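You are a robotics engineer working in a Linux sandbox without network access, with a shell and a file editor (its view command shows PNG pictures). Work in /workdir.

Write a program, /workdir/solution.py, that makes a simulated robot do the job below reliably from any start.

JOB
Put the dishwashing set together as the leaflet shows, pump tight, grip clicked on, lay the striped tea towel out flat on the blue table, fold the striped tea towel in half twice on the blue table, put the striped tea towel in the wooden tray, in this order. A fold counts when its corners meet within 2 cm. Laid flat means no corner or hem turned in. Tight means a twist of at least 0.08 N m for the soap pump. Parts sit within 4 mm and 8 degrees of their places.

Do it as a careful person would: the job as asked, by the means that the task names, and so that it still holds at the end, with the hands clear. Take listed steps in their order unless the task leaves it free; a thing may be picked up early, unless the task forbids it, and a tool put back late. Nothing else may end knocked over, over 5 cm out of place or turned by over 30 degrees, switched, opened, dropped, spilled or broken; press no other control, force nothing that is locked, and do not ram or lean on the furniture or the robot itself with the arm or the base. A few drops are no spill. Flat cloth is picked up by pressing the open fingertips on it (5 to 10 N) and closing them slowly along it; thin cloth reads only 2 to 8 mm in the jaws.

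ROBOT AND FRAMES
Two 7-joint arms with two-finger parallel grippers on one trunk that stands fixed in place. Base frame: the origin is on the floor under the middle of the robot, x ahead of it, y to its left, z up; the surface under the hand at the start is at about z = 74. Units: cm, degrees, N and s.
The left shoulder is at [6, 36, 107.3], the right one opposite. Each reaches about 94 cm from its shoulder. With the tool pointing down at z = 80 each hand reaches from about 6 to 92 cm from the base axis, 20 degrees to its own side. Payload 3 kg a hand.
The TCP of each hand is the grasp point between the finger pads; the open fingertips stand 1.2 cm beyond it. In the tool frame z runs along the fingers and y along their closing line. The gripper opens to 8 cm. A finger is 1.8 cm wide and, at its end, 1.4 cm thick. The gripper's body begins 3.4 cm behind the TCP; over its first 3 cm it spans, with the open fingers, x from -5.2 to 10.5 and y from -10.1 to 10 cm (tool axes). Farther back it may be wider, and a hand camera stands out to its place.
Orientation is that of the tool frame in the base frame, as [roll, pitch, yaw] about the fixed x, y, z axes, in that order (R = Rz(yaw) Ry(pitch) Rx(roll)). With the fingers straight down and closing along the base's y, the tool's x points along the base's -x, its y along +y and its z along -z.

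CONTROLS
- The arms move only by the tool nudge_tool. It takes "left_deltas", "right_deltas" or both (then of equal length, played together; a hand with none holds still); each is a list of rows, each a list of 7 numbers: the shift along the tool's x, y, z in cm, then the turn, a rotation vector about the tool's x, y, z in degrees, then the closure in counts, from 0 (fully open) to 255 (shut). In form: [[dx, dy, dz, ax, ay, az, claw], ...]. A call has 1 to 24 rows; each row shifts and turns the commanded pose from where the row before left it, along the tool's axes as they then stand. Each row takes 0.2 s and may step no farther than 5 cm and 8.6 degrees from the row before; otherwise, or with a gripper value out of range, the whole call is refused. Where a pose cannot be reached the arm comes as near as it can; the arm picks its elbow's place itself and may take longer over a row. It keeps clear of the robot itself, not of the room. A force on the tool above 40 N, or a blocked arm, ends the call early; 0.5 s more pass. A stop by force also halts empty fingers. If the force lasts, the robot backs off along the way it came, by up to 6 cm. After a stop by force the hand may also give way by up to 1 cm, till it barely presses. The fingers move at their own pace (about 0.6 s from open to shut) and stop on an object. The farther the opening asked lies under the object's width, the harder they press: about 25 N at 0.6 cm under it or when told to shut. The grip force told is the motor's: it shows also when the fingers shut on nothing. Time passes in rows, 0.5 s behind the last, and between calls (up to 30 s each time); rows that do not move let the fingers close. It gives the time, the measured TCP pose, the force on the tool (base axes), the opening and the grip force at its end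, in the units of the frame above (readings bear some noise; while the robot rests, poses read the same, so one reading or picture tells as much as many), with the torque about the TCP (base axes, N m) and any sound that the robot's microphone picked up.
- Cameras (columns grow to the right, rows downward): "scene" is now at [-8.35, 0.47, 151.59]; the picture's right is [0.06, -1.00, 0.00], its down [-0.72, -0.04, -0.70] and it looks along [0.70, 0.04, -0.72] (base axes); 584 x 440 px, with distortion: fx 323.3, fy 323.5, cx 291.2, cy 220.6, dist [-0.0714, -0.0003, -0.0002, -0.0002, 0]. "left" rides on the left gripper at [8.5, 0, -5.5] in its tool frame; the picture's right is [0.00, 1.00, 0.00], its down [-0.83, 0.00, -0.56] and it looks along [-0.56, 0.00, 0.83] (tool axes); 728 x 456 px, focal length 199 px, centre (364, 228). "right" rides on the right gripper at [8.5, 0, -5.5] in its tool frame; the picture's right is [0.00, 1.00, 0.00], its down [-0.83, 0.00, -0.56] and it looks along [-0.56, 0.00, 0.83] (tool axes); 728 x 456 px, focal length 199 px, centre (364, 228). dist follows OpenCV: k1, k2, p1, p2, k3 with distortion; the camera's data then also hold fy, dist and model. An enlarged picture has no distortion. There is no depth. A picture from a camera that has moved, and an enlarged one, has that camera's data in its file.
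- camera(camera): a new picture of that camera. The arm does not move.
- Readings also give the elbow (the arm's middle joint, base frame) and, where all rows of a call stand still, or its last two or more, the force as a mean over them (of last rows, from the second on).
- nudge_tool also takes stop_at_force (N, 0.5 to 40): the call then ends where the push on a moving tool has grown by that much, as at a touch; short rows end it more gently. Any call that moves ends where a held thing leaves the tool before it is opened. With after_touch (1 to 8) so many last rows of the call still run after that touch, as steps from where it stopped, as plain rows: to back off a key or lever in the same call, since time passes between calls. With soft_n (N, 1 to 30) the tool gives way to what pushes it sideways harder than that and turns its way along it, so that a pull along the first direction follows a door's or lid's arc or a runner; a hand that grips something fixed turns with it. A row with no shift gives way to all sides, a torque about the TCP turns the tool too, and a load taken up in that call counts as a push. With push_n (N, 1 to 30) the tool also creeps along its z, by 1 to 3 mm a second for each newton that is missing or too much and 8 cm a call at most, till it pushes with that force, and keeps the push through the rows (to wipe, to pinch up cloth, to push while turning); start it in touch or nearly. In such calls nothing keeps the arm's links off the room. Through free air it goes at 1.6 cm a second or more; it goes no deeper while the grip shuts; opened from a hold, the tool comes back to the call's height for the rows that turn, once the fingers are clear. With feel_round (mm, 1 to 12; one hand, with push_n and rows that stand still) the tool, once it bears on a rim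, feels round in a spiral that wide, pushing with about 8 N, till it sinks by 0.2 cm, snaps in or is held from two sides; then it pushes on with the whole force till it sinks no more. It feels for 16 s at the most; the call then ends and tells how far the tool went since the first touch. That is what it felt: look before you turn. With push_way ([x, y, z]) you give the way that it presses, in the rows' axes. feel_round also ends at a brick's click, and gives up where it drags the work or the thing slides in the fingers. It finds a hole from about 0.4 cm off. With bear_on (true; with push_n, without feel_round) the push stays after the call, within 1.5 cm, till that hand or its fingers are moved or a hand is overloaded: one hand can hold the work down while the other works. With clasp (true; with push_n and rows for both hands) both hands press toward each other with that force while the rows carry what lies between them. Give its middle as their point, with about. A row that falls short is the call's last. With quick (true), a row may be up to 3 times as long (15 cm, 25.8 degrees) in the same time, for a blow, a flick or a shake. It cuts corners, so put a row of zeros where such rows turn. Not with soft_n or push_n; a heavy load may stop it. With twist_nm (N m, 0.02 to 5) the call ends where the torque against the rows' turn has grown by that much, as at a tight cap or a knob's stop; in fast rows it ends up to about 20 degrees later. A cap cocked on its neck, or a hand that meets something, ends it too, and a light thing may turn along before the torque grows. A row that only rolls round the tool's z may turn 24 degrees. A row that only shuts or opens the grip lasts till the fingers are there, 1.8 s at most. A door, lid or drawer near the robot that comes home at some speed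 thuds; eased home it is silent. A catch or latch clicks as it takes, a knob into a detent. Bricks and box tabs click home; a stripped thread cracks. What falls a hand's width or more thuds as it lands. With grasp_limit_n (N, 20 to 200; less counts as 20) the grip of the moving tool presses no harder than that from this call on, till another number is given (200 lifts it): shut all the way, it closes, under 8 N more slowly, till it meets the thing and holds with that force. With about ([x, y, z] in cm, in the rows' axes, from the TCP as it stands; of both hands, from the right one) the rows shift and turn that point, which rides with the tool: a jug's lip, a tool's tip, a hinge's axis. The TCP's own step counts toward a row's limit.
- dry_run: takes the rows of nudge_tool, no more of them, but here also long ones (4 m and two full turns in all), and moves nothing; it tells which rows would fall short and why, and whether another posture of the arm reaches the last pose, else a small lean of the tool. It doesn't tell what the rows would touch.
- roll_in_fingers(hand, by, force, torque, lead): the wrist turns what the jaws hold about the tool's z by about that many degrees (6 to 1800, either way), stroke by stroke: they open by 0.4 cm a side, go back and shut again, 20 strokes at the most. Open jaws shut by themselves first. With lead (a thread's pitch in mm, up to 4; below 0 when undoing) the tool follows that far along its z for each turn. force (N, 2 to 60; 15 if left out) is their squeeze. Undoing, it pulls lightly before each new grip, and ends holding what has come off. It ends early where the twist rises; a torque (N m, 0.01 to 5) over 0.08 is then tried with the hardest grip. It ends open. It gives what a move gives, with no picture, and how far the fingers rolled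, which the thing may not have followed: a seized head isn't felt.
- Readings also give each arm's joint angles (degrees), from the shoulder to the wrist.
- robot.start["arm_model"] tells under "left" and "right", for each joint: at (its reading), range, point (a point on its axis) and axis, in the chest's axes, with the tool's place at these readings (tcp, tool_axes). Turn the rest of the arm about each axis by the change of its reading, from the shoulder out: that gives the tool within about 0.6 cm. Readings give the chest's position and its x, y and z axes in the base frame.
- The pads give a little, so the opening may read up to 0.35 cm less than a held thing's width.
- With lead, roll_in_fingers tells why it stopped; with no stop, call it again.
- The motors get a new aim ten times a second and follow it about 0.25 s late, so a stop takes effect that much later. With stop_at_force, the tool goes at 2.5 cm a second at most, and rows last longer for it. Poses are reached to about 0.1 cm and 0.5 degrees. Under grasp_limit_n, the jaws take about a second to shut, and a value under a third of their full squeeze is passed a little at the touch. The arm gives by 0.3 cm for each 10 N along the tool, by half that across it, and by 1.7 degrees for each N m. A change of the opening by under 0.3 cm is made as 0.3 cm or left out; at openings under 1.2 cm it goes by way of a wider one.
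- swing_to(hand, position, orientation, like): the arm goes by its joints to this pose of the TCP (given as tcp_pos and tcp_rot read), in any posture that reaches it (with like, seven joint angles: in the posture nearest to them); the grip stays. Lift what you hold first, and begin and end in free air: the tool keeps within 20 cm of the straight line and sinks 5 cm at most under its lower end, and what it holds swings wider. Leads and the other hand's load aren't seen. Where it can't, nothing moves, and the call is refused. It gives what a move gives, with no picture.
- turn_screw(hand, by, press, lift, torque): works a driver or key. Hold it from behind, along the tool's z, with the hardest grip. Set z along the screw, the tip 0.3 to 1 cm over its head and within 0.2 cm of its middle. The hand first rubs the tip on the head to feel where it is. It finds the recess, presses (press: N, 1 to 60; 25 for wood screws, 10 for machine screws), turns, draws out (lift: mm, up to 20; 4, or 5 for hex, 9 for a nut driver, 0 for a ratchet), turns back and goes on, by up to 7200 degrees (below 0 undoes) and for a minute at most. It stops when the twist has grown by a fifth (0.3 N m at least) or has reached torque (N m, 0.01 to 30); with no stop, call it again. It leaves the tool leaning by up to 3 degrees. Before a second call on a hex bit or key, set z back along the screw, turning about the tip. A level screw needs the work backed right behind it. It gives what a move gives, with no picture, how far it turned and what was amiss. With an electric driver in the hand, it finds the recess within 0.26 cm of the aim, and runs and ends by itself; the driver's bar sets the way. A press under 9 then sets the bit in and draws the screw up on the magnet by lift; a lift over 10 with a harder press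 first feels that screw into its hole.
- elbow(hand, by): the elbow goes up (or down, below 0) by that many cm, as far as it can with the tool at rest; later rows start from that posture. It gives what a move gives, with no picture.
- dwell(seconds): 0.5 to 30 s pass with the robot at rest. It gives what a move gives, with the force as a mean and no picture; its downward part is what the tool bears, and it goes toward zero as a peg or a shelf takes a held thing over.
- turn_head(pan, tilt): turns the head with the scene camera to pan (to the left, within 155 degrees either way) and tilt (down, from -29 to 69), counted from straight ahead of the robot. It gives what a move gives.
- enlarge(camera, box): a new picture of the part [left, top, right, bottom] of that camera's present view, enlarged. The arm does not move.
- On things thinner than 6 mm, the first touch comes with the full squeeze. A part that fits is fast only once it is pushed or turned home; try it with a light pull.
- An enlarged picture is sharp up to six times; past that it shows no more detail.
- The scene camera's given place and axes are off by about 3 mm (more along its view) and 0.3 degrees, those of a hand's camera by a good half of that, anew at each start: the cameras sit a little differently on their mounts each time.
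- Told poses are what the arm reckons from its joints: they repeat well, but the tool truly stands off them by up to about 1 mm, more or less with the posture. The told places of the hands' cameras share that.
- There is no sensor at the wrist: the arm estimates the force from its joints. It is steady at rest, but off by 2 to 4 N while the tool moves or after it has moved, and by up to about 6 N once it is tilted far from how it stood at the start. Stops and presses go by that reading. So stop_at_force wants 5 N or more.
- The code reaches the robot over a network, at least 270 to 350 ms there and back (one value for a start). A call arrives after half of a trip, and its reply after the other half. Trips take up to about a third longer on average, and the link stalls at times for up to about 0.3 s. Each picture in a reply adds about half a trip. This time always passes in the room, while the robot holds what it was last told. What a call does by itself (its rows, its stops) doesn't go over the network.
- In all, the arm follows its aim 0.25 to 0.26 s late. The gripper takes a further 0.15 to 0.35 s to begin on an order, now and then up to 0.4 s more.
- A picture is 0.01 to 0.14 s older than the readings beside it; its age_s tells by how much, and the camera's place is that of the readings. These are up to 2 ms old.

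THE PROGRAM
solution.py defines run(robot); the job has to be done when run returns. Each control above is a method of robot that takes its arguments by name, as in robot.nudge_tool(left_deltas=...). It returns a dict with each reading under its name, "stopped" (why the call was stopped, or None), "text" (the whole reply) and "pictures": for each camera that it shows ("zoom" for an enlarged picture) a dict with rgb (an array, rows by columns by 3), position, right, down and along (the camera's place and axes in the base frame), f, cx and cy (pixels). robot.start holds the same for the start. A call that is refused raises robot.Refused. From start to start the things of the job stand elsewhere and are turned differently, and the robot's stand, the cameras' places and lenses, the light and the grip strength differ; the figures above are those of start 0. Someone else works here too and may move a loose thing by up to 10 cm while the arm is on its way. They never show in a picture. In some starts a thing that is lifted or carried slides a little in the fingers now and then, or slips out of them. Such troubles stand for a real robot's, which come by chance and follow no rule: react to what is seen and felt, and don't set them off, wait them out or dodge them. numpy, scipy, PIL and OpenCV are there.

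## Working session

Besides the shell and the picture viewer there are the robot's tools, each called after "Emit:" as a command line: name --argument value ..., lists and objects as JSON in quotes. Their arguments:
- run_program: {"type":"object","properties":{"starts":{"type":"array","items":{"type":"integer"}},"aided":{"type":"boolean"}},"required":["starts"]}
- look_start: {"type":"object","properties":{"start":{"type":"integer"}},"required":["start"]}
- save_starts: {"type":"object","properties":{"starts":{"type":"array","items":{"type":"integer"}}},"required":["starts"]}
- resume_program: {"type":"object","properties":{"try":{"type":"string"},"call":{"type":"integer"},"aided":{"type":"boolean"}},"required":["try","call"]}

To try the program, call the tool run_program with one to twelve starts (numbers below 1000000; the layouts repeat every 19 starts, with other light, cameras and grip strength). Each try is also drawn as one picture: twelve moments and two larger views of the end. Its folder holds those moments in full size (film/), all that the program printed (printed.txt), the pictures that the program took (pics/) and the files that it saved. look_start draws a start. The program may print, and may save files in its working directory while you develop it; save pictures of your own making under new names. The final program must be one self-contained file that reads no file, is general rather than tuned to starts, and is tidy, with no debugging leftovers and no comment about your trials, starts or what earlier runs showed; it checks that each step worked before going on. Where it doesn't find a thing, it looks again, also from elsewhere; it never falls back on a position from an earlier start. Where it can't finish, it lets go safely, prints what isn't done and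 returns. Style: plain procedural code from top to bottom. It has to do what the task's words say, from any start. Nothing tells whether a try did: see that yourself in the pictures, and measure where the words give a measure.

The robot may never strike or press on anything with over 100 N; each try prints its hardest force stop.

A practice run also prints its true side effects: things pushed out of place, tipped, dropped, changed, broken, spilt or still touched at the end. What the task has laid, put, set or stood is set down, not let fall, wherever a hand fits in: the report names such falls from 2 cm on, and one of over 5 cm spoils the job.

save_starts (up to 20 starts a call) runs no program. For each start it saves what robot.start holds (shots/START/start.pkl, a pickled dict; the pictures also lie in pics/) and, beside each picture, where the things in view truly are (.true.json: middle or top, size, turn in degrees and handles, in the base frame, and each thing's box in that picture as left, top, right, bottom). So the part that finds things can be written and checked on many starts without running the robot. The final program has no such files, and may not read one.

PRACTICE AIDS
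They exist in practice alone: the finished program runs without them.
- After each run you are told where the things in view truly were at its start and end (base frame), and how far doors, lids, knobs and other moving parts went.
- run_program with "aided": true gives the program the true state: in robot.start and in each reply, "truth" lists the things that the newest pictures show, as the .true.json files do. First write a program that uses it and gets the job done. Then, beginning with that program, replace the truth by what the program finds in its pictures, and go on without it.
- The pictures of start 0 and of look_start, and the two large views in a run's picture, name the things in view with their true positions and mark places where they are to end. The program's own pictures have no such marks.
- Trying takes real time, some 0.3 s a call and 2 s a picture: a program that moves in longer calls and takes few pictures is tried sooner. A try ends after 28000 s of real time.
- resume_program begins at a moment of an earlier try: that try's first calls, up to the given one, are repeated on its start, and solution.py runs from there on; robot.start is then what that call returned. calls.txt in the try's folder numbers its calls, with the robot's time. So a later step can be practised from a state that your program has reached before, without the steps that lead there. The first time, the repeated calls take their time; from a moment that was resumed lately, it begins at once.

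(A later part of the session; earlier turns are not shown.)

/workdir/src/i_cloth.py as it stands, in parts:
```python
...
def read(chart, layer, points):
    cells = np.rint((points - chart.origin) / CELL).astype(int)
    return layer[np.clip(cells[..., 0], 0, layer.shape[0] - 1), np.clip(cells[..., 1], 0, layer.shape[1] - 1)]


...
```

Emit:
run_program --starts '[58,63,67,68,72,74,75,61,71,66,62,73]' --aided true

```text
start 58: the program ran to its end; ended at 1476 s after 662 calls; force stops 1, the hardest at 40 N; side effects: none; picture: runs/067_start58/film.png
truly, at the start (base frame, cm): stoneware organizer middle [67.2, 25.8, 75.5], turned -100.0 degrees; drain insert middle [55.0, 14.7, 76.3], turned 22.0 degrees; scouring pad middle [51.8, 48.2, 76.5], turned 82.0 degrees; scouring pad middle [37.7, 17.4, 76.5], turned 99.0 degrees; amber soap bottle middle [63.6, 2.2, 79.1], turned 140.0 degrees; brush cup middle [44.5, -2.9, 75.4], turned 171.0 degrees; dish soap cake middle [53.5, 3.5, 74.6], turned -10.0 degrees; pot brush head middle [44.2, 7.5, 76.3], turned 13.0 degrees; soap pump middle [63.9, 43.1, 76.2], turned -26.0 degrees; pot brush grip middle [44.2, 21.7, 75.8], turned -38.0 degrees; striped tea towel middle [59.4, -14.2, 76.2], its own corners [[62.3, -16.7, 74.9], [74.3, -15.9, 76.1], [62.3, -9.5, 77.8], [43.2, -16.9, 74.1]], 20% lying open; blue table top [64.9, -5.0, 74.0], turned -90.0 degrees; tray top [55.0, -42.0, 74.5], turned -90.0 degrees; pump stand middle [55.4, 37.0, 78.2], turned -100.0 degrees; wooden tray middle [55.0, -42.0, 75.1], turned -90.0 degrees; leaflet middle [84.9, 21.9, 87.3], turned -89.0 degrees
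truly, at the end (base frame, cm): stoneware organizer middle [45.1, 40.3, 75.5], turned -109.0 degrees; drain insert middle [43.0, 34.3, 77.3], turned 70.0 degrees; scouring pad middle [41.3, 34.6, 77.9], turned -110.0 degrees; scouring pad middle [44.5, 33.6, 77.9], turned 70.0 degrees; amber soap bottle middle [47.7, 47.4, 80.1], turned -41.0 degrees; brush cup middle [45.7, 41.5, 76.4], turned 109.0 degrees; dish soap cake middle [45.6, 41.5, 76.0], turned 8.0 degrees; pot brush head middle [45.9, 41.6, 78.9], turned 43.0 degrees; soap pump middle [46.8, 47.5, 82.4], turned -100.0 degrees; pot brush grip middle [45.9, 41.6, 82.1], turned -28.0 degrees; striped tea towel middle [53.3, -7.3, 74.1], its own corners [[68.1, -30.1, 75.0], [36.8, -29.1, 74.1], [38.2, 15.6, 74.1], [68.9, 13.5, 75.5]], 100% lying open; blue table top [64.9, -5.0, 74.0], turned -90.0 degrees; tray top [55.0, -42.0, 74.5], turned -90.0 degrees

start 63: the program ran to its end; ended at 1457 s after 659 calls; force stops 1, the hardest at 40 N; side effects: st towel is still touched; picture: runs/067_start63/film.png
truly, at the start (base frame, cm): stoneware organizer middle [66.1, 18.9, 75.5], turned -83.0 degrees; drain insert middle [67.0, 0.8, 76.3], turned 6.0 degrees; scouring pad middle [50.7, 45.1, 76.5], turned -153.0 degrees; scouring pad middle [52.0, 23.6, 76.5], turned -15.0 degrees; amber soap bottle middle [55.4, 15.4, 79.1], turned 164.0 degrees; brush cup middle [53.4, 0.1, 75.4], turned -63.0 degrees; dish soap cake middle [43.6, -2.4, 74.6], turned 164.0 degrees; pot brush head middle [37.8, 8.9, 76.3], turned -75.0 degrees; soap pump middle [46.5, 12.5, 76.2], turned -78.0 degrees; pot brush grip middle [44.5, -8.7, 75.8], turned 94.0 degrees; striped tea towel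 middle [57.5, -15.8, 76.5], its own corners [[61.5, -18.0, 74.4], [73.4, -11.3, 74.1], [57.6, -10.1, 77.0], [44.0, -23.7, 75.7]], 21% lying open; blue table top [64.9, -5.0, 74.0], turned -90.0 degrees; tray top [55.0, -42.0, 74.5], turned -90.0 degrees; leaflet middle [83.9, 24.7, 87.3], turned -88.0 degrees; pump stand middle [52.5, 34.0, 78.2], turned -90.0 degrees; wooden tray middle [55.0, -42.0, 75.1], turned -90.0 degrees
truly, at the end (base frame, cm): stoneware organizer middle [65.8, 40.2, 75.5], turned -83.0 degrees; drain insert middle [66.6, 33.8, 77.3], turned -83.0 degrees; scouring pad middle [64.8, 33.8, 77.9], turned -83.0 degrees; scouring pad middle [68.0, 34.0, 77.9], turned -83.0 degrees; amber soap bottle middle [64.9, 47.7, 80.1], turned -9.0 degrees; brush cup middle [65.7, 41.6, 76.4], turned -104.0 degrees; dish soap cake middle [65.8, 41.6, 76.0], turned 136.0 degrees; soap pump middle [64.0, 47.4, 82.4], turned -72.0 degrees; pot brush grip middle [65.6, 41.7, 82.1], turned 142.0 degrees; striped tea towel middle [48.9, -10.1, 74.6], its own corners [[34.5, 12.7, 74.1], [61.3, 11.2, 74.1], [60.6, -29.5, 74.1], [40.7, -29.7, 77.3]], 83% lying open; blue table top [64.9, -5.0, 74.0], turned -90.0 degrees; tray top [55.0, -42.0, 74.5], turned -90.0 degrees; wooden tray middle [55.0, -42.0, 75.1], turned -90.0 degrees; pump stand middle [52.5, 34.0, 78.2], turned -90.0 degrees; leaflet middle [83.9, 24.7, 87.3], turned -88.0 degrees

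start 67: the program ran to its end; ended at 1096 s after 461 calls; force stops 0; side effects: st tray was pushed out of place; st towel is still touched; picture: runs/067_start67/film.png
truly, at the start (base frame, cm): stoneware organizer middle [65.8, 24.6, 75.5], turned -77.0 degrees; drain insert middle [53.7, 24.6, 76.3], turned -87.0 degrees; scouring pad middle [40.5, 53.4, 76.5], turned 92.0 degrees; scouring pad middle [40.5, 29.7, 76.5], turned -40.0 degrees; amber soap bottle middle [40.2, 38.1, 79.1], turned 140.0 degrees; brush cup middle [50.8, 9.9, 75.4], turned 22.0 degrees; dish soap cake middle [67.8, 8.2, 74.6], turned 56.0 degrees; pot brush head middle [42.8, 13.8, 76.3], turned -138.0 degrees; soap pump middle [57.6, 47.7, 76.2], turned 100.0 degrees; pot brush grip middle [41.4, 6.7, 75.8], turned 68.0 degrees; striped tea towel middle [59.6, -10.9, 76.6], its own corners [[61.8, -11.2, 75.4], [73.0, -6.7, 75.2], [60.3, -4.8, 78.3], [48.2, -20.4, 74.1]], 19% lying open; blue table top [64.9, 0.0, 74.0], turned -90.0 degrees; tray top [55.0, -37.0, 74.5], turned -90.0 degrees; pump stand middle [53.4, 43.2, 78.2], turned -115.0 degrees; wooden tray middle [55.0, -37.0, 75.1], turned -90.0 degrees
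truly, at the end (base frame, cm): stoneware organizer middle [65.0, 44.5, 75.5], turned -87.0 degrees; drain insert middle [65.3, 38.2, 77.3], turned -88.0 degrees; scouring pad middle [63.6, 38.0, 77.9], turned 93.0 degrees; scouring pad middle [66.9, 38.3, 77.9], turned 93.0 degrees; amber soap bottle middle [64.9, 52.1, 80.1], turned 172.0 degrees; brush cup middle [65.1, 45.8, 76.4], turned -24.0 degrees; dish soap cake middle [65.2, 45.8, 76.0], turned -31.0 degrees; pot brush head middle [65.2, 45.9, 78.9], turned 174.0 degrees; soap pump middle [64.0, 51.8, 82.4], turned -69.0 degrees; pot brush grip middle [65.2, 45.9, 82.1], turned 102.0 degrees; striped tea towel middle [29.1, 3.1, 72.8], its own corners [[43.1, 1.0, 74.1], [42.8, 8.1, 74.1], [15.3, 0.1, 74.3], [12.4, 14.9, 74.1]], 45% lying open; blue table top [64.9, 0.0, 74.0], turned -90.0 degrees; tray top [33.3, 3.6, 75.4], turned -49.0 degrees; wooden ball rack middle [54.0, -84.5, 74.9], turned -90.0 degrees; wool dryer ball middle [66.0, -98.0, 76.6], turned -16.0 degrees; wool dryer ball middle [54.0, -97.5, 76.6], turned -53.0 degrees

start 68: the program ran to its end; ended at 1461 s after 672 calls; force stops 0; side effects: none; picture: runs/067_start68/film.png
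truly, at the start (base frame, cm): stoneware organizer middle [64.4, 38.2, 75.5], turned -106.0 degrees; drain insert middle [55.8, 4.0, 76.3], turned 68.0 degrees; scouring pad middle [41.5, 18.5, 76.5], turned 11.0 degrees; scouring pad middle [43.9, 47.5, 76.5], turned -65.0 degrees; amber soap bottle middle [46.1, 12.3, 79.1], turned -93.0 degrees; brush cup middle [50.3, 28.2, 75.4], turned -11.0 degrees; dish soap cake middle [67.0, 8.7, 74.6], turned 136.0 degrees; pot brush head middle [58.1, 14.9, 76.3], turned 172.0 degrees; soap pump middle [41.3, 25.9, 76.2], turned -136.0 degrees; pot brush grip middle [42.1, 4.2, 75.8], turned -154.0 degrees; striped tea towel middle [64.6, -13.6, 76.4], its own corners [[68.2, -16.6, 74.4], [79.1, -12.1, 74.1], [62.9, -7.5, 76.9], [49.4, -21.9, 74.1]], 20% lying open; blue table top [64.9, 0.0, 74.0], turned -90.0 degrees; tray top [55.0, -37.0, 74.5], turned -90.0 degrees; pump stand middle [52.5, 39.0, 78.2], turned -90.0 degrees; wooden tray middle [55.0, -37.0, 75.1], turned -90.0 degrees; leaflet middle [83.8, 29.4, 87.3], turned -90.0 degrees
truly, at the end (base frame, cm): stoneware organizer middle [65.7, 44.4, 75.5], turned -86.0 degrees; drain insert middle [66.2, 38.1, 77.3], turned 94.0 degrees; scouring pad middle [64.5, 38.0, 77.9], turned 94.0 degrees; scouring pad middle [67.7, 38.2, 77.9], turned -86.0 degrees; amber soap bottle middle [65.2, 52.1, 80.1], turned -9.0 degrees; brush cup middle [65.6, 45.9, 76.4], turned -80.0 degrees; dish soap cake middle [65.7, 45.9, 76.0], turned 51.0 degrees; pot brush head middle [65.8, 45.9, 78.9], turned 117.0 degrees; soap pump middle [64.3, 51.8, 82.4], turned -77.0 degrees; pot brush grip middle [65.8, 45.9, 82.1], turned -109.0 degrees; striped tea towel middle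 [53.4, 9.4, 74.4], its own corners [[46.5, 20.1, 75.4], [47.2, 20.5, 74.3], [46.0, 20.1, 74.2], [45.7, 20.0, 74.3]], 27% lying open; blue table top [64.9, 0.0, 74.0], turned -90.0 degrees; tray top [55.0, -37.0, 74.5], turned -90.0 degrees; leaflet middle [83.8, 29.4, 87.3], turned -90.0 degrees; pump stand middle [52.5, 39.0, 78.2], turned -90.0 degrees; wooden tray middle [55.0, -37.0, 75.1], turned -90.0 degrees

start 72: the program ran to its end; ended at 1528 s after 691 calls; force stops 0; side effects: st towel is still touched; picture: runs/067_start72/film.png
truly, at the start (base frame, cm): stoneware organizer middle [67.5, 33.5, 75.5], turned -96.0 degrees; drain insert middle [43.7, 37.2, 76.3], turned 177.0 degrees; scouring pad middle [42.6, 43.6, 76.5], turned 3.0 degrees; scouring pad middle [47.6, 6.7, 76.5], turned -93.0 degrees; amber soap bottle middle [69.5, 3.9, 79.1], turned -62.0 degrees; brush cup middle [48.1, 19.1, 75.4], turned -27.0 degrees; dish soap cake middle [64.9, 11.9, 74.6], turned 83.0 degrees; pot brush head middle [40.5, 11.7, 76.3], turned -6.0 degrees; soap pump middle [56.7, 46.8, 76.2], turned 25.0 degrees; pot brush grip middle [49.9, 29.9, 75.8], turned 3.0 degrees; striped tea towel middle [55.6, -11.0, 76.5], its own corners [[59.8, -13.2, 74.1], [66.1, -4.3, 74.7], [54.6, -3.0, 75.3], [48.7, -18.8, 74.2]], 20% lying open; blue table top [64.9, 0.0, 74.0], turned -90.0 degrees; tray top [55.0, -37.0, 74.5], turned -90.0 degrees; pump stand middle [54.3, 41.0, 78.2], turned -69.0 degrees; wooden tray middle [55.0, -37.0, 75.1], turned -90.0 degrees; leaflet middle [84.7, 28.0, 87.3], turned -90.0 degrees
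truly, at the end (base frame, cm): stoneware organizer middle [65.4, 45.1, 75.5], turned -86.0 degrees; drain insert middle [65.9, 38.7, 77.3], turned 94.0 degrees; scouring pad middle [64.5, 38.5, 77.9], turned -85.0 degrees; scouring pad middle [67.6, 38.8, 77.9], turned -86.0 degrees; amber soap bottle middle [64.9, 52.9, 80.1], turned 130.0 degrees; brush cup middle [65.5, 46.4, 76.4], turned -83.0 degrees; dish soap cake middle [65.6, 46.3, 76.0], turned 48.0 degrees; pot brush head middle [65.7, 46.4, 78.9], turned -49.0 degrees; soap pump middle [64.0, 52.6, 82.4], turned -76.0 degrees; pot brush grip middle [65.7, 46.4, 82.1], turned 47.0 degrees; striped tea towel middle [54.0, 3.3, 75.0], its own corners [[69.3, 12.2, 74.1], [39.2, 12.7, 74.1], [39.6, 13.5, 74.1], [67.7, 13.4, 74.1]], 43% lying open; blue table top [64.9, 0.0, 74.0], turned -90.0 degrees; tray top [55.0, -37.0, 74.5], turned -90.0 degrees; wooden tray middle [55.0, -37.0, 75.1], turned -90.0 degrees; pump stand middle [54.3, 41.0, 78.2], turned -69.0 degrees; leaflet middle [84.7, 28.0, 87.3], turned -90.0 degrees

start 74: the program ran to its end; ended at 1356 s after 581 calls; force stops 3, the hardest at 40 N; side effects: st tray was pushed out of place; st tray is still touched; st towel is still touched; st tray was dropped, not set down; picture: runs/067_start74/film.png
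truly, at the start (base frame, cm): stoneware organizer middle [57.6, 33.2, 75.5], turned -98.0 degrees; drain insert middle [49.2, 13.5, 76.3], turned 77.0 degrees; scouring pad middle [38.2, 11.5, 76.5], turned 115.0 degrees; scouring pad middle [33.7, 26.5, 76.5], turned 155.0 degrees; amber soap bottle middle [45.9, 24.7, 79.1], turned -103.0 degrees; brush cup middle [28.3, 17.5, 75.4], turned 65.0 degrees; dish soap cake middle [38.2, -0.8, 74.6], turned -77.0 degrees; pot brush head middle [59.8, 14.9, 76.3], turned 82.0 degrees; soap pump middle [47.3, 40.7, 76.3], turned 126.0 degrees; pot brush grip middle [37.0, 19.3, 75.8], turned -72.0 degrees; striped tea towel middle [55.8, -10.2, 76.4], its own corners [[59.5, -12.6, 74.1], [69.9, -7.3, 75.4], [59.7, -3.8, 77.6], [46.7, -16.7, 77.6]], 19% lying open; blue table top [54.9, 0.0, 74.0], turned -90.0 degrees; tray top [45.0, -37.0, 74.5], turned -90.0 degrees; leaflet middle [74.9, 30.9, 87.3], turned -90.0 degrees; pump stand middle [42.4, 39.1, 78.2], turned -89.0 degrees
truly, at the end (base frame, cm): stoneware organizer middle [55.4, 44.8, 75.5], turned -88.0 degrees; drain insert middle [55.6, 38.4, 77.3], turned 92.0 degrees; scouring pad middle [57.2, 38.4, 77.9], turned -89.0 degrees; amber soap bottle middle [55.3, 52.5, 80.1], turned -63.0 degrees; pot brush head middle [55.4, 46.1, 78.9], turned -27.0 degrees; soap pump middle [54.4, 52.3, 82.4], turned -78.0 degrees; pot brush grip middle [55.4, 46.1, 82.1], turned -50.0 degrees; striped tea towel middle [32.0, -30.6, 76.4], its own corners [[31.3, -5.4, 77.4], [29.3, -11.1, 79.1], [28.7, -56.6, 75.0], [46.2, -41.9, 74.1]], 39% lying open; blue table top [54.9, 0.0, 74.0], turned -90.0 degrees; wooden tray middle [29.3, 3.4, 75.1], turned 157.0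 degrees; wooden ball rack middle [44.0, -84.5, 74.9], turned -90.0 degrees

start 75: the program ran to its end; ended at 1563 s after 720 calls; force stops 0; side effects: none; picture: runs/067_start75/film.png
truly, at the start (base frame, cm): stoneware organizer middle [71.6, 26.5, 75.5], turned -102.0 degrees; drain insert middle [58.0, 20.5, 76.3], turned -15.0 degrees; scouring pad middle [64.9, 45.8, 76.5], turned -130.0 degrees; scouring pad middle [47.2, 13.4, 76.5], turned -122.0 degrees; amber soap bottle middle [70.8, -2.8, 79.1], turned 87.0 degrees; brush cup middle [47.3, -3.6, 75.4], turned 3.0 degrees; dish soap cake middle [54.3, 8.9, 74.6], turned -20.0 degrees; pot brush head middle [47.1, 21.9, 76.3], turned -96.0 degrees; soap pump middle [51.2, 6.6, 76.2], turned 33.0 degrees; pot brush grip middle [61.5, -1.3, 75.8], turned 40.0 degrees; striped tea towel middle [68.0, -15.7, 76.7], its own corners [[69.4, -14.0, 74.3], [78.9, -8.5, 76.7], [66.7, -10.9, 79.8], [62.1, -27.8, 74.1]], 16% lying open; blue table top [69.9, -5.0, 74.0], turned -90.0 degrees; tray top [60.0, -42.0, 74.5], turned -90.0 degrees; pump stand middle [57.5, 34.0, 78.2], turned -90.0 degrees; leaflet middle [89.7, 23.0, 87.3], turned -90.0 degrees; wooden tray middle [60.0, -42.0, 75.1], turned -90.0 degrees
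truly, at the end (base frame, cm): stoneware organizer middle [69.2, 38.6, 75.5], turned -92.0 degrees; drain insert middle [69.0, 32.2, 77.3], turned -92.0 degrees; scouring pad middle [67.2, 32.2, 77.9], turned -94.0 degrees; scouring pad middle [70.6, 32.1, 77.9], turned -92.0 degrees; amber soap bottle middle [69.6, 46.2, 80.1], turned -86.0 degrees; brush cup middle [69.3, 40.0, 76.4], turned -39.0 degrees; dish soap cake middle [69.4, 39.9, 76.0], turned 8.0 degrees; pot brush head middle [69.4, 40.0, 78.9], turned -168.0 degrees; soap pump middle [68.7, 46.0, 82.4], turned -78.0 degrees; pot brush grip middle [69.4, 40.0, 82.1], turned 68.0 degrees; striped tea towel middle [60.2, 3.4, 74.2], its own corners [[77.7, 12.0, 74.1], [46.2, 14.9, 74.3], [44.0, 15.1, 74.1], [75.6, 13.9, 74.1]], 53% lying open; blue table top [69.9, -5.0, 74.0], turned -90.0 degrees; tray top [60.0, -42.0, 74.5], turned -90.0 degrees

start 61: the program ran to its end; ended at 1080 s after 504 calls; force stops 0; side effects: none; picture: runs/067_start61/film.png
truly, at the start (base frame, cm): stoneware organizer middle [73.0, 41.1, 75.5], turned -92.0 degrees; drain insert middle [61.0, 30.7, 76.3], turned -87.0 degrees; scouring pad middle [50.8, 60.4, 76.5], turned 88.0 degrees; scouring pad middle [47.0, 33.0, 76.5], turned -153.0 degrees; amber soap bottle middle [62.7, 42.2, 79.1], turned 67.0 degrees; brush cup middle [52.2, 25.5, 75.4], turned -6.0 degrees; dish soap cake middle [73.2, 22.6, 74.6], turned -83.0 degrees; pot brush head middle [56.5, 15.4, 76.3], turned -155.0 degrees; soap pump middle [63.2, 55.7, 76.2], turned 96.0 degrees; pot brush grip middle [62.8, 21.9, 75.8], turned -13.0 degrees; striped tea towel middle [61.0, 1.3, 76.7], its own corners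 [[62.8, 0.4, 75.8], [73.2, 4.6, 75.5], [57.4, 6.9, 78.6], [57.2, -7.7, 74.9]], 16% lying open; blue table top [69.9, 10.0, 74.0], turned -90.0 degrees; tray top [60.0, -27.0, 74.5], turned -90.0 degrees; pump stand middle [59.7, 50.4, 78.2], turned -92.0 degrees; wooden tray middle [60.0, -27.0, 75.1], turned -90.0 degrees; leaflet middle [88.7, 39.2, 87.3], turned -90.0 degrees
truly, at the end (base frame, cm): stoneware organizer middle [46.3, 54.5, 75.5], turned -91.0 degrees; drain insert middle [46.2, 48.1, 77.3], turned -91.0 degrees; scouring pad middle [44.5, 48.1, 77.9], turned 88.0 degrees; scouring pad middle [47.6, 48.0, 77.9], turned -91.0 degrees; amber soap bottle middle [46.5, 62.2, 80.1], turned -142.0 degrees; brush cup middle [46.4, 55.9, 76.4], turned 103.0 degrees; dish soap cake middle [46.4, 55.8, 76.0], turned 6.0 degrees; pot brush head middle [46.4, 55.9, 78.9], turned 143.0 degrees; soap pump middle [45.7, 61.9, 82.4], turned -73.0 degrees; pot brush grip middle [46.4, 55.9, 82.1], turned -75.0 degrees; striped tea towel middle [60.6, -28.0, 75.1], its own corners [[71.0, -21.4, 75.2], [71.8, -21.4, 74.6], [71.2, -20.0, 74.7], [71.2, -20.1, 74.8]], 26% lying open; blue table top [69.9, 10.0, 74.0], turned -90.0 degrees; tray top [60.0, -27.0, 74.5], turned -90.0 degrees

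start 71: the program ran to its end; ended at 1628 s after 907 calls; force stops 1, the hardest at 40 N; side effects: none; picture: runs/067_start71/film.png
truly, at the start (base frame, cm): stoneware organizer middle [56.1, 29.3, 75.5], turned -90.0 degrees; drain insert middle [45.8, 24.2, 76.3], turned -170.0 degrees; scouring pad middle [36.7, 44.7, 76.5], turned -20.0 degrees; scouring pad middle [28.7, 37.6, 76.5], turned 82.0 degrees; amber soap bottle middle [42.7, 34.2, 79.1], turned -108.0 degrees; brush cup middle [32.9, 21.5, 75.4], turned -67.0 degrees; dish soap cake middle [53.9, 11.6, 74.6], turned -135.0 degrees; pot brush head middle [35.9, 5.1, 76.3], turned 169.0 degrees; soap pump middle [50.8, 52.6, 76.5], turned 174.0 degrees; pot brush grip middle [35.8, 38.2, 75.8], turned -178.0 degrees; striped tea towel middle [48.9, -5.9, 76.4], its own corners [[52.1, -7.8, 74.1], [61.3, -0.6, 76.2], [48.1, -2.8, 80.3], [37.9, -16.8, 74.1]], 18% lying open; blue table top [54.9, 5.0, 74.0], turned -90.0 degrees; tray top [45.0, -32.0, 74.5], turned -90.0 degrees; pump stand middle [51.1, 47.4, 78.2], turned -61.0 degrees; wooden tray middle [45.0, -32.0, 75.1], turned -90.0 degrees; leaflet middle [72.8, 25.4, 87.3], turned -93.0 degrees
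truly, at the end (base frame, cm): stoneware organizer middle [40.6, 56.9, 75.5], turned -180.0 degrees; drain insert middle [34.2, 56.8, 77.3], turned -179.0 degrees; scouring pad middle [34.3, 58.3, 77.9], turned 1.0 degrees; scouring pad middle [34.3, 55.1, 77.9], turned -180.0 degrees; amber soap bottle middle [48.2, 57.1, 80.1], turned -16.0 degrees; brush cup middle [42.0, 56.9, 76.4], turned 81.0 degrees; dish soap cake middle [41.9, 57.0, 76.0], turned -104.0 degrees; pot brush head middle [42.0, 56.9, 78.9], turned -140.0 degrees; soap pump middle [47.8, 57.9, 82.4], turned -157.0 degrees; pot brush grip middle [42.0, 56.9, 82.1], turned -48.0 degrees; striped tea towel middle [40.5, 4.7, 74.1], its own corners [[24.3, -17.3, 74.1], [55.7, -18.1, 74.1], [56.6, 27.3, 74.1], [24.9, 26.9, 74.1]], 100% lying open; blue table top [54.9, 5.0, 74.0], turned -90.0 degrees; tray top [45.0, -32.0, 74.5], turned -90.0 degrees; pump stand middle [51.1, 47.4, 78.2], turned -61.0 degrees

start 66: the program ran to its end; ended at 1409 s after 622 calls; force stops 0; side effects: st towel is still touched; picture: runs/067_start66/film.png
truly, at the start (base frame, cm): stoneware organizer middle [73.2, 5.5, 75.5], turned 90.0 degrees; drain insert middle [55.5, -3.5, 76.3], turned 98.0 degrees; scouring pad middle [46.8, 0.0, 76.5], turned 52.0 degrees; scouring pad middle [49.2, 26.6, 76.5], turned 113.0 degrees; amber soap bottle middle [61.2, 27.1, 79.1], turned -173.0 degrees; brush cup middle [47.5, -10.1, 75.4], turned 0.0 degrees; dish soap cake middle [64.5, -8.7, 74.6], turned 12.0 degrees; pot brush head middle [46.8, -26.1, 76.3], turned 62.0 degrees; soap pump middle [61.6, 11.7, 76.2], turned 125.0 degrees; pot brush grip middle [57.9, -13.9, 75.8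], turned 149.0 degrees; striped tea towel middle [61.2, -33.9, 76.4], its own corners [[64.0, -33.2, 75.1], [76.3, -34.0, 75.5], [61.9, -26.7, 76.9], [48.6, -40.6, 74.1]], 20% lying open; blue table top [69.9, -25.0, 74.0], turned -90.0 degrees; tray top [60.0, -62.0, 74.5], turned -90.0 degrees; pump stand middle [57.1, 14.0, 78.2], turned -103.0 degrees; wooden tray middle [60.0, -62.0, 75.1], turned -90.0 degrees
truly, at the end (base frame, cm): stoneware organizer middle [74.1, 18.0, 75.5], turned 90.0 degrees; drain insert middle [74.2, 24.5, 77.3], turned 90.0 degrees; scouring pad middle [75.7, 24.3, 77.9], turned 89.0 degrees; scouring pad middle [72.7, 24.3, 77.9], turned -90.0 degrees; amber soap bottle middle [74.1, 10.3, 80.1], turned 161.0 degrees; brush cup middle [74.0, 16.8, 76.4], turned 38.0 degrees; dish soap cake middle [74.0, 16.8, 76.0], turned 41.0 degrees; pot brush head middle [73.9, 17.0, 78.9], turned 72.0 degrees; soap pump middle [75.0, 10.5, 82.4], turned 104.0 degrees; pot brush grip middle [73.9, 17.0, 82.1], turned -161.0 degrees; striped tea towel middle [56.5, -36.0, 85.6], its own corners [[61.6, -32.4, 78.8], [55.9, -32.1, 98.6], [49.0, -33.7, 74.1], [57.1, -28.8, 75.0]], 14% lying open; blue table top [69.9, -25.0, 74.0], turned -90.0 degrees; tray top [60.0, -62.0, 74.5], turned -90.0 degrees; wooden tray middle [60.0, -62.0, 75.1], turned -90.0 degrees; knurled thumb nut middle [51.0, 69.0, 74.8], turned -90.0 degrees

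start 62: the program ran to its end; ended at 1121 s after 529 calls; force stops 0; side effects: none; picture: runs/067_start62/film.png
truly, at the start (base frame, cm): stoneware organizer middle [61.5, 32.1, 75.5], turned -76.0 degrees; drain insert middle [60.1, 5.3, 76.3], turned 55.0 degrees; scouring pad middle [52.7, 47.8, 76.5], turned -7.0 degrees; scouring pad middle [36.2, 34.3, 76.5], turned 120.0 degrees; amber soap bottle middle [47.6, 30.0, 79.1], turned -81.0 degrees; brush cup middle [45.3, 54.6, 75.4], turned -76.0 degrees; dish soap cake middle [49.4, 11.0, 74.6], turned 120.0 degrees; pot brush head middle [39.0, 2.0, 76.3], turned 55.0 degrees; soap pump middle [46.2, 39.8, 81.5], turned -89.0 degrees; pot brush grip middle [50.8, 20.6, 75.8], turned -172.0 degrees; striped tea towel middle [56.4, -10.0, 76.6], its own corners [[58.9, -8.7, 74.4], [70.2, -6.3, 75.8], [55.7, -4.3, 76.8], [48.8, -19.1, 74.1]], 17% lying open; blue table top [59.9, 0.0, 74.0], turned -90.0 degrees; tray top [50.0, -37.0, 74.5], turned -90.0 degrees; pump stand middle [47.1, 39.8, 78.2], turned -89.0 degrees; leaflet middle [80.2, 28.7, 87.3], turned -90.0 degrees; wooden tray middle [50.0, -37.0, 75.1], turned -90.0 degrees
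truly, at the end (base frame, cm): stoneware organizer middle [63.3, 45.1, 75.5], turned -96.0 degrees; drain insert middle [62.6, 38.7, 77.3], turned 84.0 degrees; scouring pad middle [61.1, 39.0, 77.9], turned 84.0 degrees; scouring pad middle [64.3, 38.5, 77.9], turned 84.0 degrees; amber soap bottle middle [64.2, 52.8, 80.1], turned -67.0 degrees; brush cup middle [63.5, 46.5, 76.4], turned 176.0 degrees; dish soap cake middle [63.4, 46.6, 76.0], turned 140.0 degrees; pot brush head middle [63.7, 46.6, 78.9], turned 8.0 degrees; soap pump middle [63.2, 52.7, 82.4], turned -86.0 degrees; pot brush grip middle [63.7, 46.6, 82.1], turned -158.0 degrees; striped tea towel middle [49.8, -36.4, 74.9], its own corners [[58.8, -27.2, 75.4], [59.4, -27.3, 75.5], [60.3, -27.8, 74.6], [58.9, -28.4, 75.6]], 26% lying open; blue table top [59.9, 0.0, 74.0], turned -90.0 degrees; tray top [50.0, -37.0, 74.5], turned -90.0 degrees; pump stand middle [47.1, 39.8, 78.2], turned -89.0 degrees

start 73: the program ran to its end; ended at 1543 s after 698 calls; force stops 10, the hardest at 40 N; side effects: st towel is still touched; picture: runs/067_start73/film.png
truly, at the start (base frame, cm): stoneware organizer middle [65.5, 3.6, 75.5], turned -91.0 degrees; drain insert middle [67.3, 22.7, 76.3], turned -5.0 degrees; scouring pad middle [41.1, 21.9, 76.5], turned 108.0 degrees; scouring pad middle [54.8, 11.4, 76.5], turned -118.0 degrees; amber soap bottle middle [59.5, 41.8, 79.1], turned 127.0 degrees; brush cup middle [45.3, 3.4, 75.4], turned 150.0 degrees; dish soap cake middle [55.6, -6.4, 74.6], turned -48.0 degrees; pot brush head middle [40.5, 13.0, 76.3], turned 46.0 degrees; soap pump middle [61.1, 26.5, 76.2], turned -103.0 degrees; pot brush grip middle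 [53.0, 2.5, 75.8], turned -159.0 degrees; striped tea towel middle [64.0, -17.9, 76.6], its own corners [[65.4, -19.9, 75.4], [77.1, -18.3, 74.1], [65.5, -12.3, 79.4], [56.6, -25.1, 75.2]], 18% lying open; blue table top [64.9, -10.0, 74.0], turned -90.0 degrees; tray top [55.0, -47.0, 74.5], turned -90.0 degrees; pump stand middle [52.5, 29.0, 78.2], turned -90.0 degrees; leaflet middle [82.9, 18.0, 87.3], turned -90.0 degrees; wooden tray middle [55.0, -47.0, 75.1], turned -90.0 degrees
truly, at the end (base frame, cm): stoneware organizer middle [53.6, 42.3, 75.5], turned 179.0 degrees; drain insert middle [47.2, 42.4, 77.3], turned 0.0 degrees; scouring pad middle [47.2, 44.2, 77.9], turned 0.0 degrees; scouring pad middle [47.1, 40.8, 77.9], turned -180.0 degrees; amber soap bottle middle [61.1, 42.4, 80.1], turned -121.0 degrees; brush cup middle [55.0, 42.4, 76.4], turned 150.0 degrees; dish soap cake middle [55.0, 42.3, 76.0], turned 83.0 degrees; pot brush head middle [55.0, 42.3, 78.9], turned 85.0 degrees; soap pump middle [61.0, 43.3, 82.4], turned -174.0 degrees; pot brush grip middle [55.0, 42.3, 82.1], turned 140.0 degrees; striped tea towel middle [54.8, -11.1, 74.1], its own corners [[70.2, -33.7, 75.1], [38.8, -33.4, 74.1], [38.9, 11.3, 74.1], [68.6, 9.5, 74.1]], 99% lying open; blue table top [64.9, -10.0, 74.0], turned -90.0 degrees; tray top [55.0, -47.0, 74.5], turned -90.0 degrees; wooden tray middle [55.0, -47.0, 75.1], turned -90.0 degrees; leaflet middle [82.9, 18.0, 87.3], turned -90.0 degrees; pump stand middle [52.5, 29.0, 78.2], turned -90.0 degrees
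```

```bash
cd /workdir; cat > tl.py <<'P'
import sys,re,glob
for s in sys.argv[2:]:
    o=[]
    L=open(f'runs/{sys.argv[1]}_start{s}/log.txt').read().split('>> do_towel')[1].split('\n')
    for l in L[1:]:
        w=l.split()
        if len(w)<2: continue
        k=w[1]
        if k=='chart': o.append(f"{w[2]}({w[4]})")
        elif k=='>>' and w[2] not in('see_tray','spread'): o.append({'open_out':'O','fold_across':'F1','fold_along':'F2','put_in_tray':'TRAY'}[w[2]]+('@%d'%float(w[0]) if w[2]!='open_out' else ''))
        elif k=='tip': o.append('t'+w[-1][-2:].replace('00','99'))
        elif k=='pinch': o.append('p'+'/'.join(x for x in w[2:4] if x[0]!='['))
        elif k=='span': o.append('S'+w[2])
        elif k=='covers': o.append('COV'+w[2])
        elif k=='ridge' and w[2]=='2': o.append('R'+w[3])
        elif k=='SETBACK': o.append('!!'+' '.join(w[3:8]))
        elif k=='!' and '40 N' in l: o.append('40N')
        elif k=='released' and '(4.5' in l: o.append('D='+w[-1])
    print(s,' '.join(o).replace('0.','.'))
P
python tl.py 067 58 63 67 68 72 74 75 61 71 66 62 73
```

```text
58 #0(.23) O t57 p.88 #1(.46) O t70 p.24 #2(.54) O t88 p.64 #3(.51) t99 p.2 S52.2 #4(.44) t28 p.24 S41.1 COV.47 #5(.54) t46 p.44 S47.0 #6(.46) O t96 p.31 #7(.37) t88 p.26 S5.9 #8(.58) t99 p.26 S53.5 #9(.48) t62 p.26 S45.1 #10(.88) O t99 p.26 #11(.38) t82 p.42 S52.4 #12(.29) t51 p.2 S45.5 #13(.55) t96 p.33 S53.8 #14(.36) O t99 p.29 #15(.43) t56 p.2 S51.4 #16(.59) t94 p.57 S43.0 COV1.00 #17(1.05) F1@1462
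63 #0(.24) O t91 p.4 #1(.28) O t92 p.24 #2(.51) t75 p.32 S51.8 #3(.45) t95 p.0 p.0 p.24 S41.6 COV.38 #4(.42) t42 p.28 S46.4 #5(.50) O t97 p.16 #6(.40) t96 p.0 p.24 S51.9 #7(.57) t97 p.24 S43.2 COV1.00 #8(1.04) F1@970 p.24/.24 #9(.53) F2@1062 p.48 R.28 R.6 D=3.60 #10(.28) O t88 p.16 #11(.50) t94 p.32 S45.3 #12(.60) t79 p.0 p.24 S5.2 #13(.57) t97 p.28 S45.2 #14(.77) O t99 p.32 #15(.47) t91 p.0 p.12 p.16 S46.3 #16(.88) t99
67 #0(.22) O t72 p.7 #1(.44) t83 p.26 S43.8 COV.41 #2(.54) t68 p.59 S47.8 #3(.39) t67 p1.26 !!towel slipped or was held #4(.24) O t90 p.31 #5(.34) t32 p.78 S32.9 #6(.40) t85 p.56 S41.1 !!towel slipped or was held !!towel was not seen !!towel was not seen !!towel was not seen !!towel was not seen
68 #0(.22) O t42 p.81 #1(.30) O t99 p.6 #2(.36) O t56 p.29 #3(.32) O t97 p.65 #4(.37) O t99 p.21 #5(.51) t92 p.31 S49.6 #6(.51) t67 p.57 S49.6 #7(.47) t97 p.18 S43.3 COV1.00 #8(1.04) F1@970 p.26/.26 #9(.53) O t91 p.1 p.91 #10(.28) O t99 p.23 #11(.42) t99 p.47 S5.9 #12(.24) t97 p.26 S51.4 #13(.47) t99 p.23 S41.2 COV1.00 #14(1.04) F1@1313 p.7/.26 #15(.53) F2@1402 p.49 R.6 D=1.58
72 #0(.22) O t65 p.68 #1(.32) O t97 p.0 p.29 #2(.43) t78 p.23 S44.1 COV.66 #3(.59) t83 p.26 S52.7 #4(.55) t61 p.16 S52.6 #5(.57) O t97 p.32 #6(.40) t92 p.23 S51.6 #7(.31) t29 p.11 p.21 S49.9 #8(.40) t37 p.53 S47.2 #9(.28) O t91 p.63 #10(.34) t99 p.3 S42.4 COV.61 #11(.48) t89 p.26 S36.3 #12(.53) t99 p.4 S41.3 COV.40 #13(.41) p.24/.53 S44.5 COV1.00 #14(1.04) F1@1391 p.26/.26 #15(.53) F2@1489 p.38 R.24
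74 #0(.22) O t29 p.37 #1(.20) O t36 p.63 #2(.35) O t99 p.74 #3(.49) p1.63/.81 S53.2 COV.42 #4(.39) O t69 p.26 #5(.46) O t46 p.63 #6(.37) O t74 p.74 #7(.51) t61 p.26 S43.3 COV.66 #8(.56) t75 40N p.78 S44.5 COV.57 #9(.52) t99 p.7 S49.4 #10(.45) O t73 p.78 #11(.45) t50 p.15 S46.6 #12(.59) t69 40N p1.55 S53.7 #13(.44) t94 40N p.0 p.0 p.0 !!fingers got no good hold #14(.44) O t85 p.59 #15(.25) t52 p.67 S43.7
75 #0(.19) O t36 p.69 #1(.36) O t58 p.87 #2(.38) O t97 p.25 #3(.39) t99 p.3 S47.9 #4(.49) t99 p.29 S42.4 COV1.00 #5(1.03) O t93 p.16 #6(.46) t65 p.21 S51.6 #7(.51) t80 p.37 S49.3 #8(.41) t88 p.2 S48.1 #9(.53) p.29/.18 S42.8 COV1.00 #10(1.05) F1@1148 p.26/.25 #11(.54) O t97 p.2 #12(.40) t39 p.72 S29.5 #13(.32) t49 !!left hand fell short #14(.35) O t97 p.29 #15(.48) t58 p.28 S52.8 #16(.55) t94 p.28 S42.9 COV1.00 #17(1.05) F1@1488 p.34/.25
61 #0(.18) O t34 p.81 #1(.34) O t62 p.45 #2(.58) O t99 p.17 #3(.37) t33 p.31 S47.5 #4(.53) t99 p.42 S42.2 COV1.00 #5(1.03) F1@852 p.28/.25 #6(.52) F2@937 p.76 R.56 D=1.71 #7(.27) TRAY@1024 p.39 #8(.26)
71 #0(.19) O t32 p.33 #1(.40) O t79 p.27 #2(.41) t99 p.3 S49.4 #3(.45) t46 p1.08 S43.9 COV.04 #4(.24) t45 40N p.27 S47.4 #5(.44) O t45 p.36 #6(.37) O t37 p.33 #7(.26) O t33 p.24 !!towel slipped or was held #8(.25) O t70 p.42 #9(.34) O t75 p.39 #10(.40) t64 p.27 S54.0 #11(.53) t92 p.3 S44.4 COV1.00 #12(1.04) F1@1190 !!right hand fell short #13(1.02) F1@1251 !!right hand fell short #14(1.02) F1@1312 !!right hand fell short #15(1.02) F1@1373 !!right hand fell short #16(1.02) F1@1435 !!right hand fell short #17(1.02) F1@1495 !!right hand fell short #18(1.02) F1@1556 !!right hand fell short #19(1.02) F1@1615
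66 #0(.25) O t82 p1.22 #1(.56) O t99 p.25 #2(.39) t82 p.67 S47.9 #3(.61) t99 p.0 p.25 S52.3 #4(.36) t36 p.28 S43.5 COV.60 #5(.54) O t97 p.64 #6(.47) t87 p.57 S51.2 #7(.60) t36 p.6 S42.2 COV.54 #8(.43) t47 p.69 S42.3 COV.61 #9(.54) O t72 p.23 #10(.35) !!left hand cannot get at #11(.33) O t55 p.57 #12(.24) O t50 p.62 #13(.27) O t81 p.28 #14(.37) t96 p.69 S51.3 #15(.27) t34 p1.22 S44.4 COV.51 #16(.43) t78 p.69 S49.2 #17(.50) O t56 p.25 #18(.55) O t47 p.23
62 #0(.21) O t85 p.13 p.32 #1(.46) t53 p.23 S46.6 #2(.56) t91 p.23 S45.3 #3(.82) t97 p.31 S48.3 #4(.60) O t99 p.25 #5(.42) t99 p.29 S5.8 #6(.58) t96 p.0 p.58 S43.0 COV.98 #7(1.04) F1@892 p.25/.25 #8(.53) F2@976 p.4 R.49 D=1.42 #9(.26) TRAY@1066 p.38 #10(.26)
73 #0(.20) O t55 p.0 p.17 #1(.51) O t99 p.22 #2(.60) t72 p.28 S45.4 #3(.60) t35 p.67 S41.4 COV.32 #4(.45) t91 p.2 S48.7 #5(.61) O t99 p.28 #6(.50) t29 p.25 S39.5 #7(.59) t60 p.28 S49.9 #8(.49) t97 p.25 S43.1 COV1.00 #9(1.03) p.28/.2 S43.8 COV1.00 #10(1.04) 40N 40N p.25/.0 p.25 S43.8 COV1.00 #11(1.04) 40N 40N p.25/.0 40N 40N 40N p.2 S44.2 COV.94 #12(1.05) p.25/.17 S43.9 COV1.00 #13(1.05) 40N 40N p.25/.2 S43.9 COV1.00 #14(1.04) 40N p.25/.25 S44.1 COV1.00 #15(1.05) p.25/.25 S43.3 COV1.00
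```

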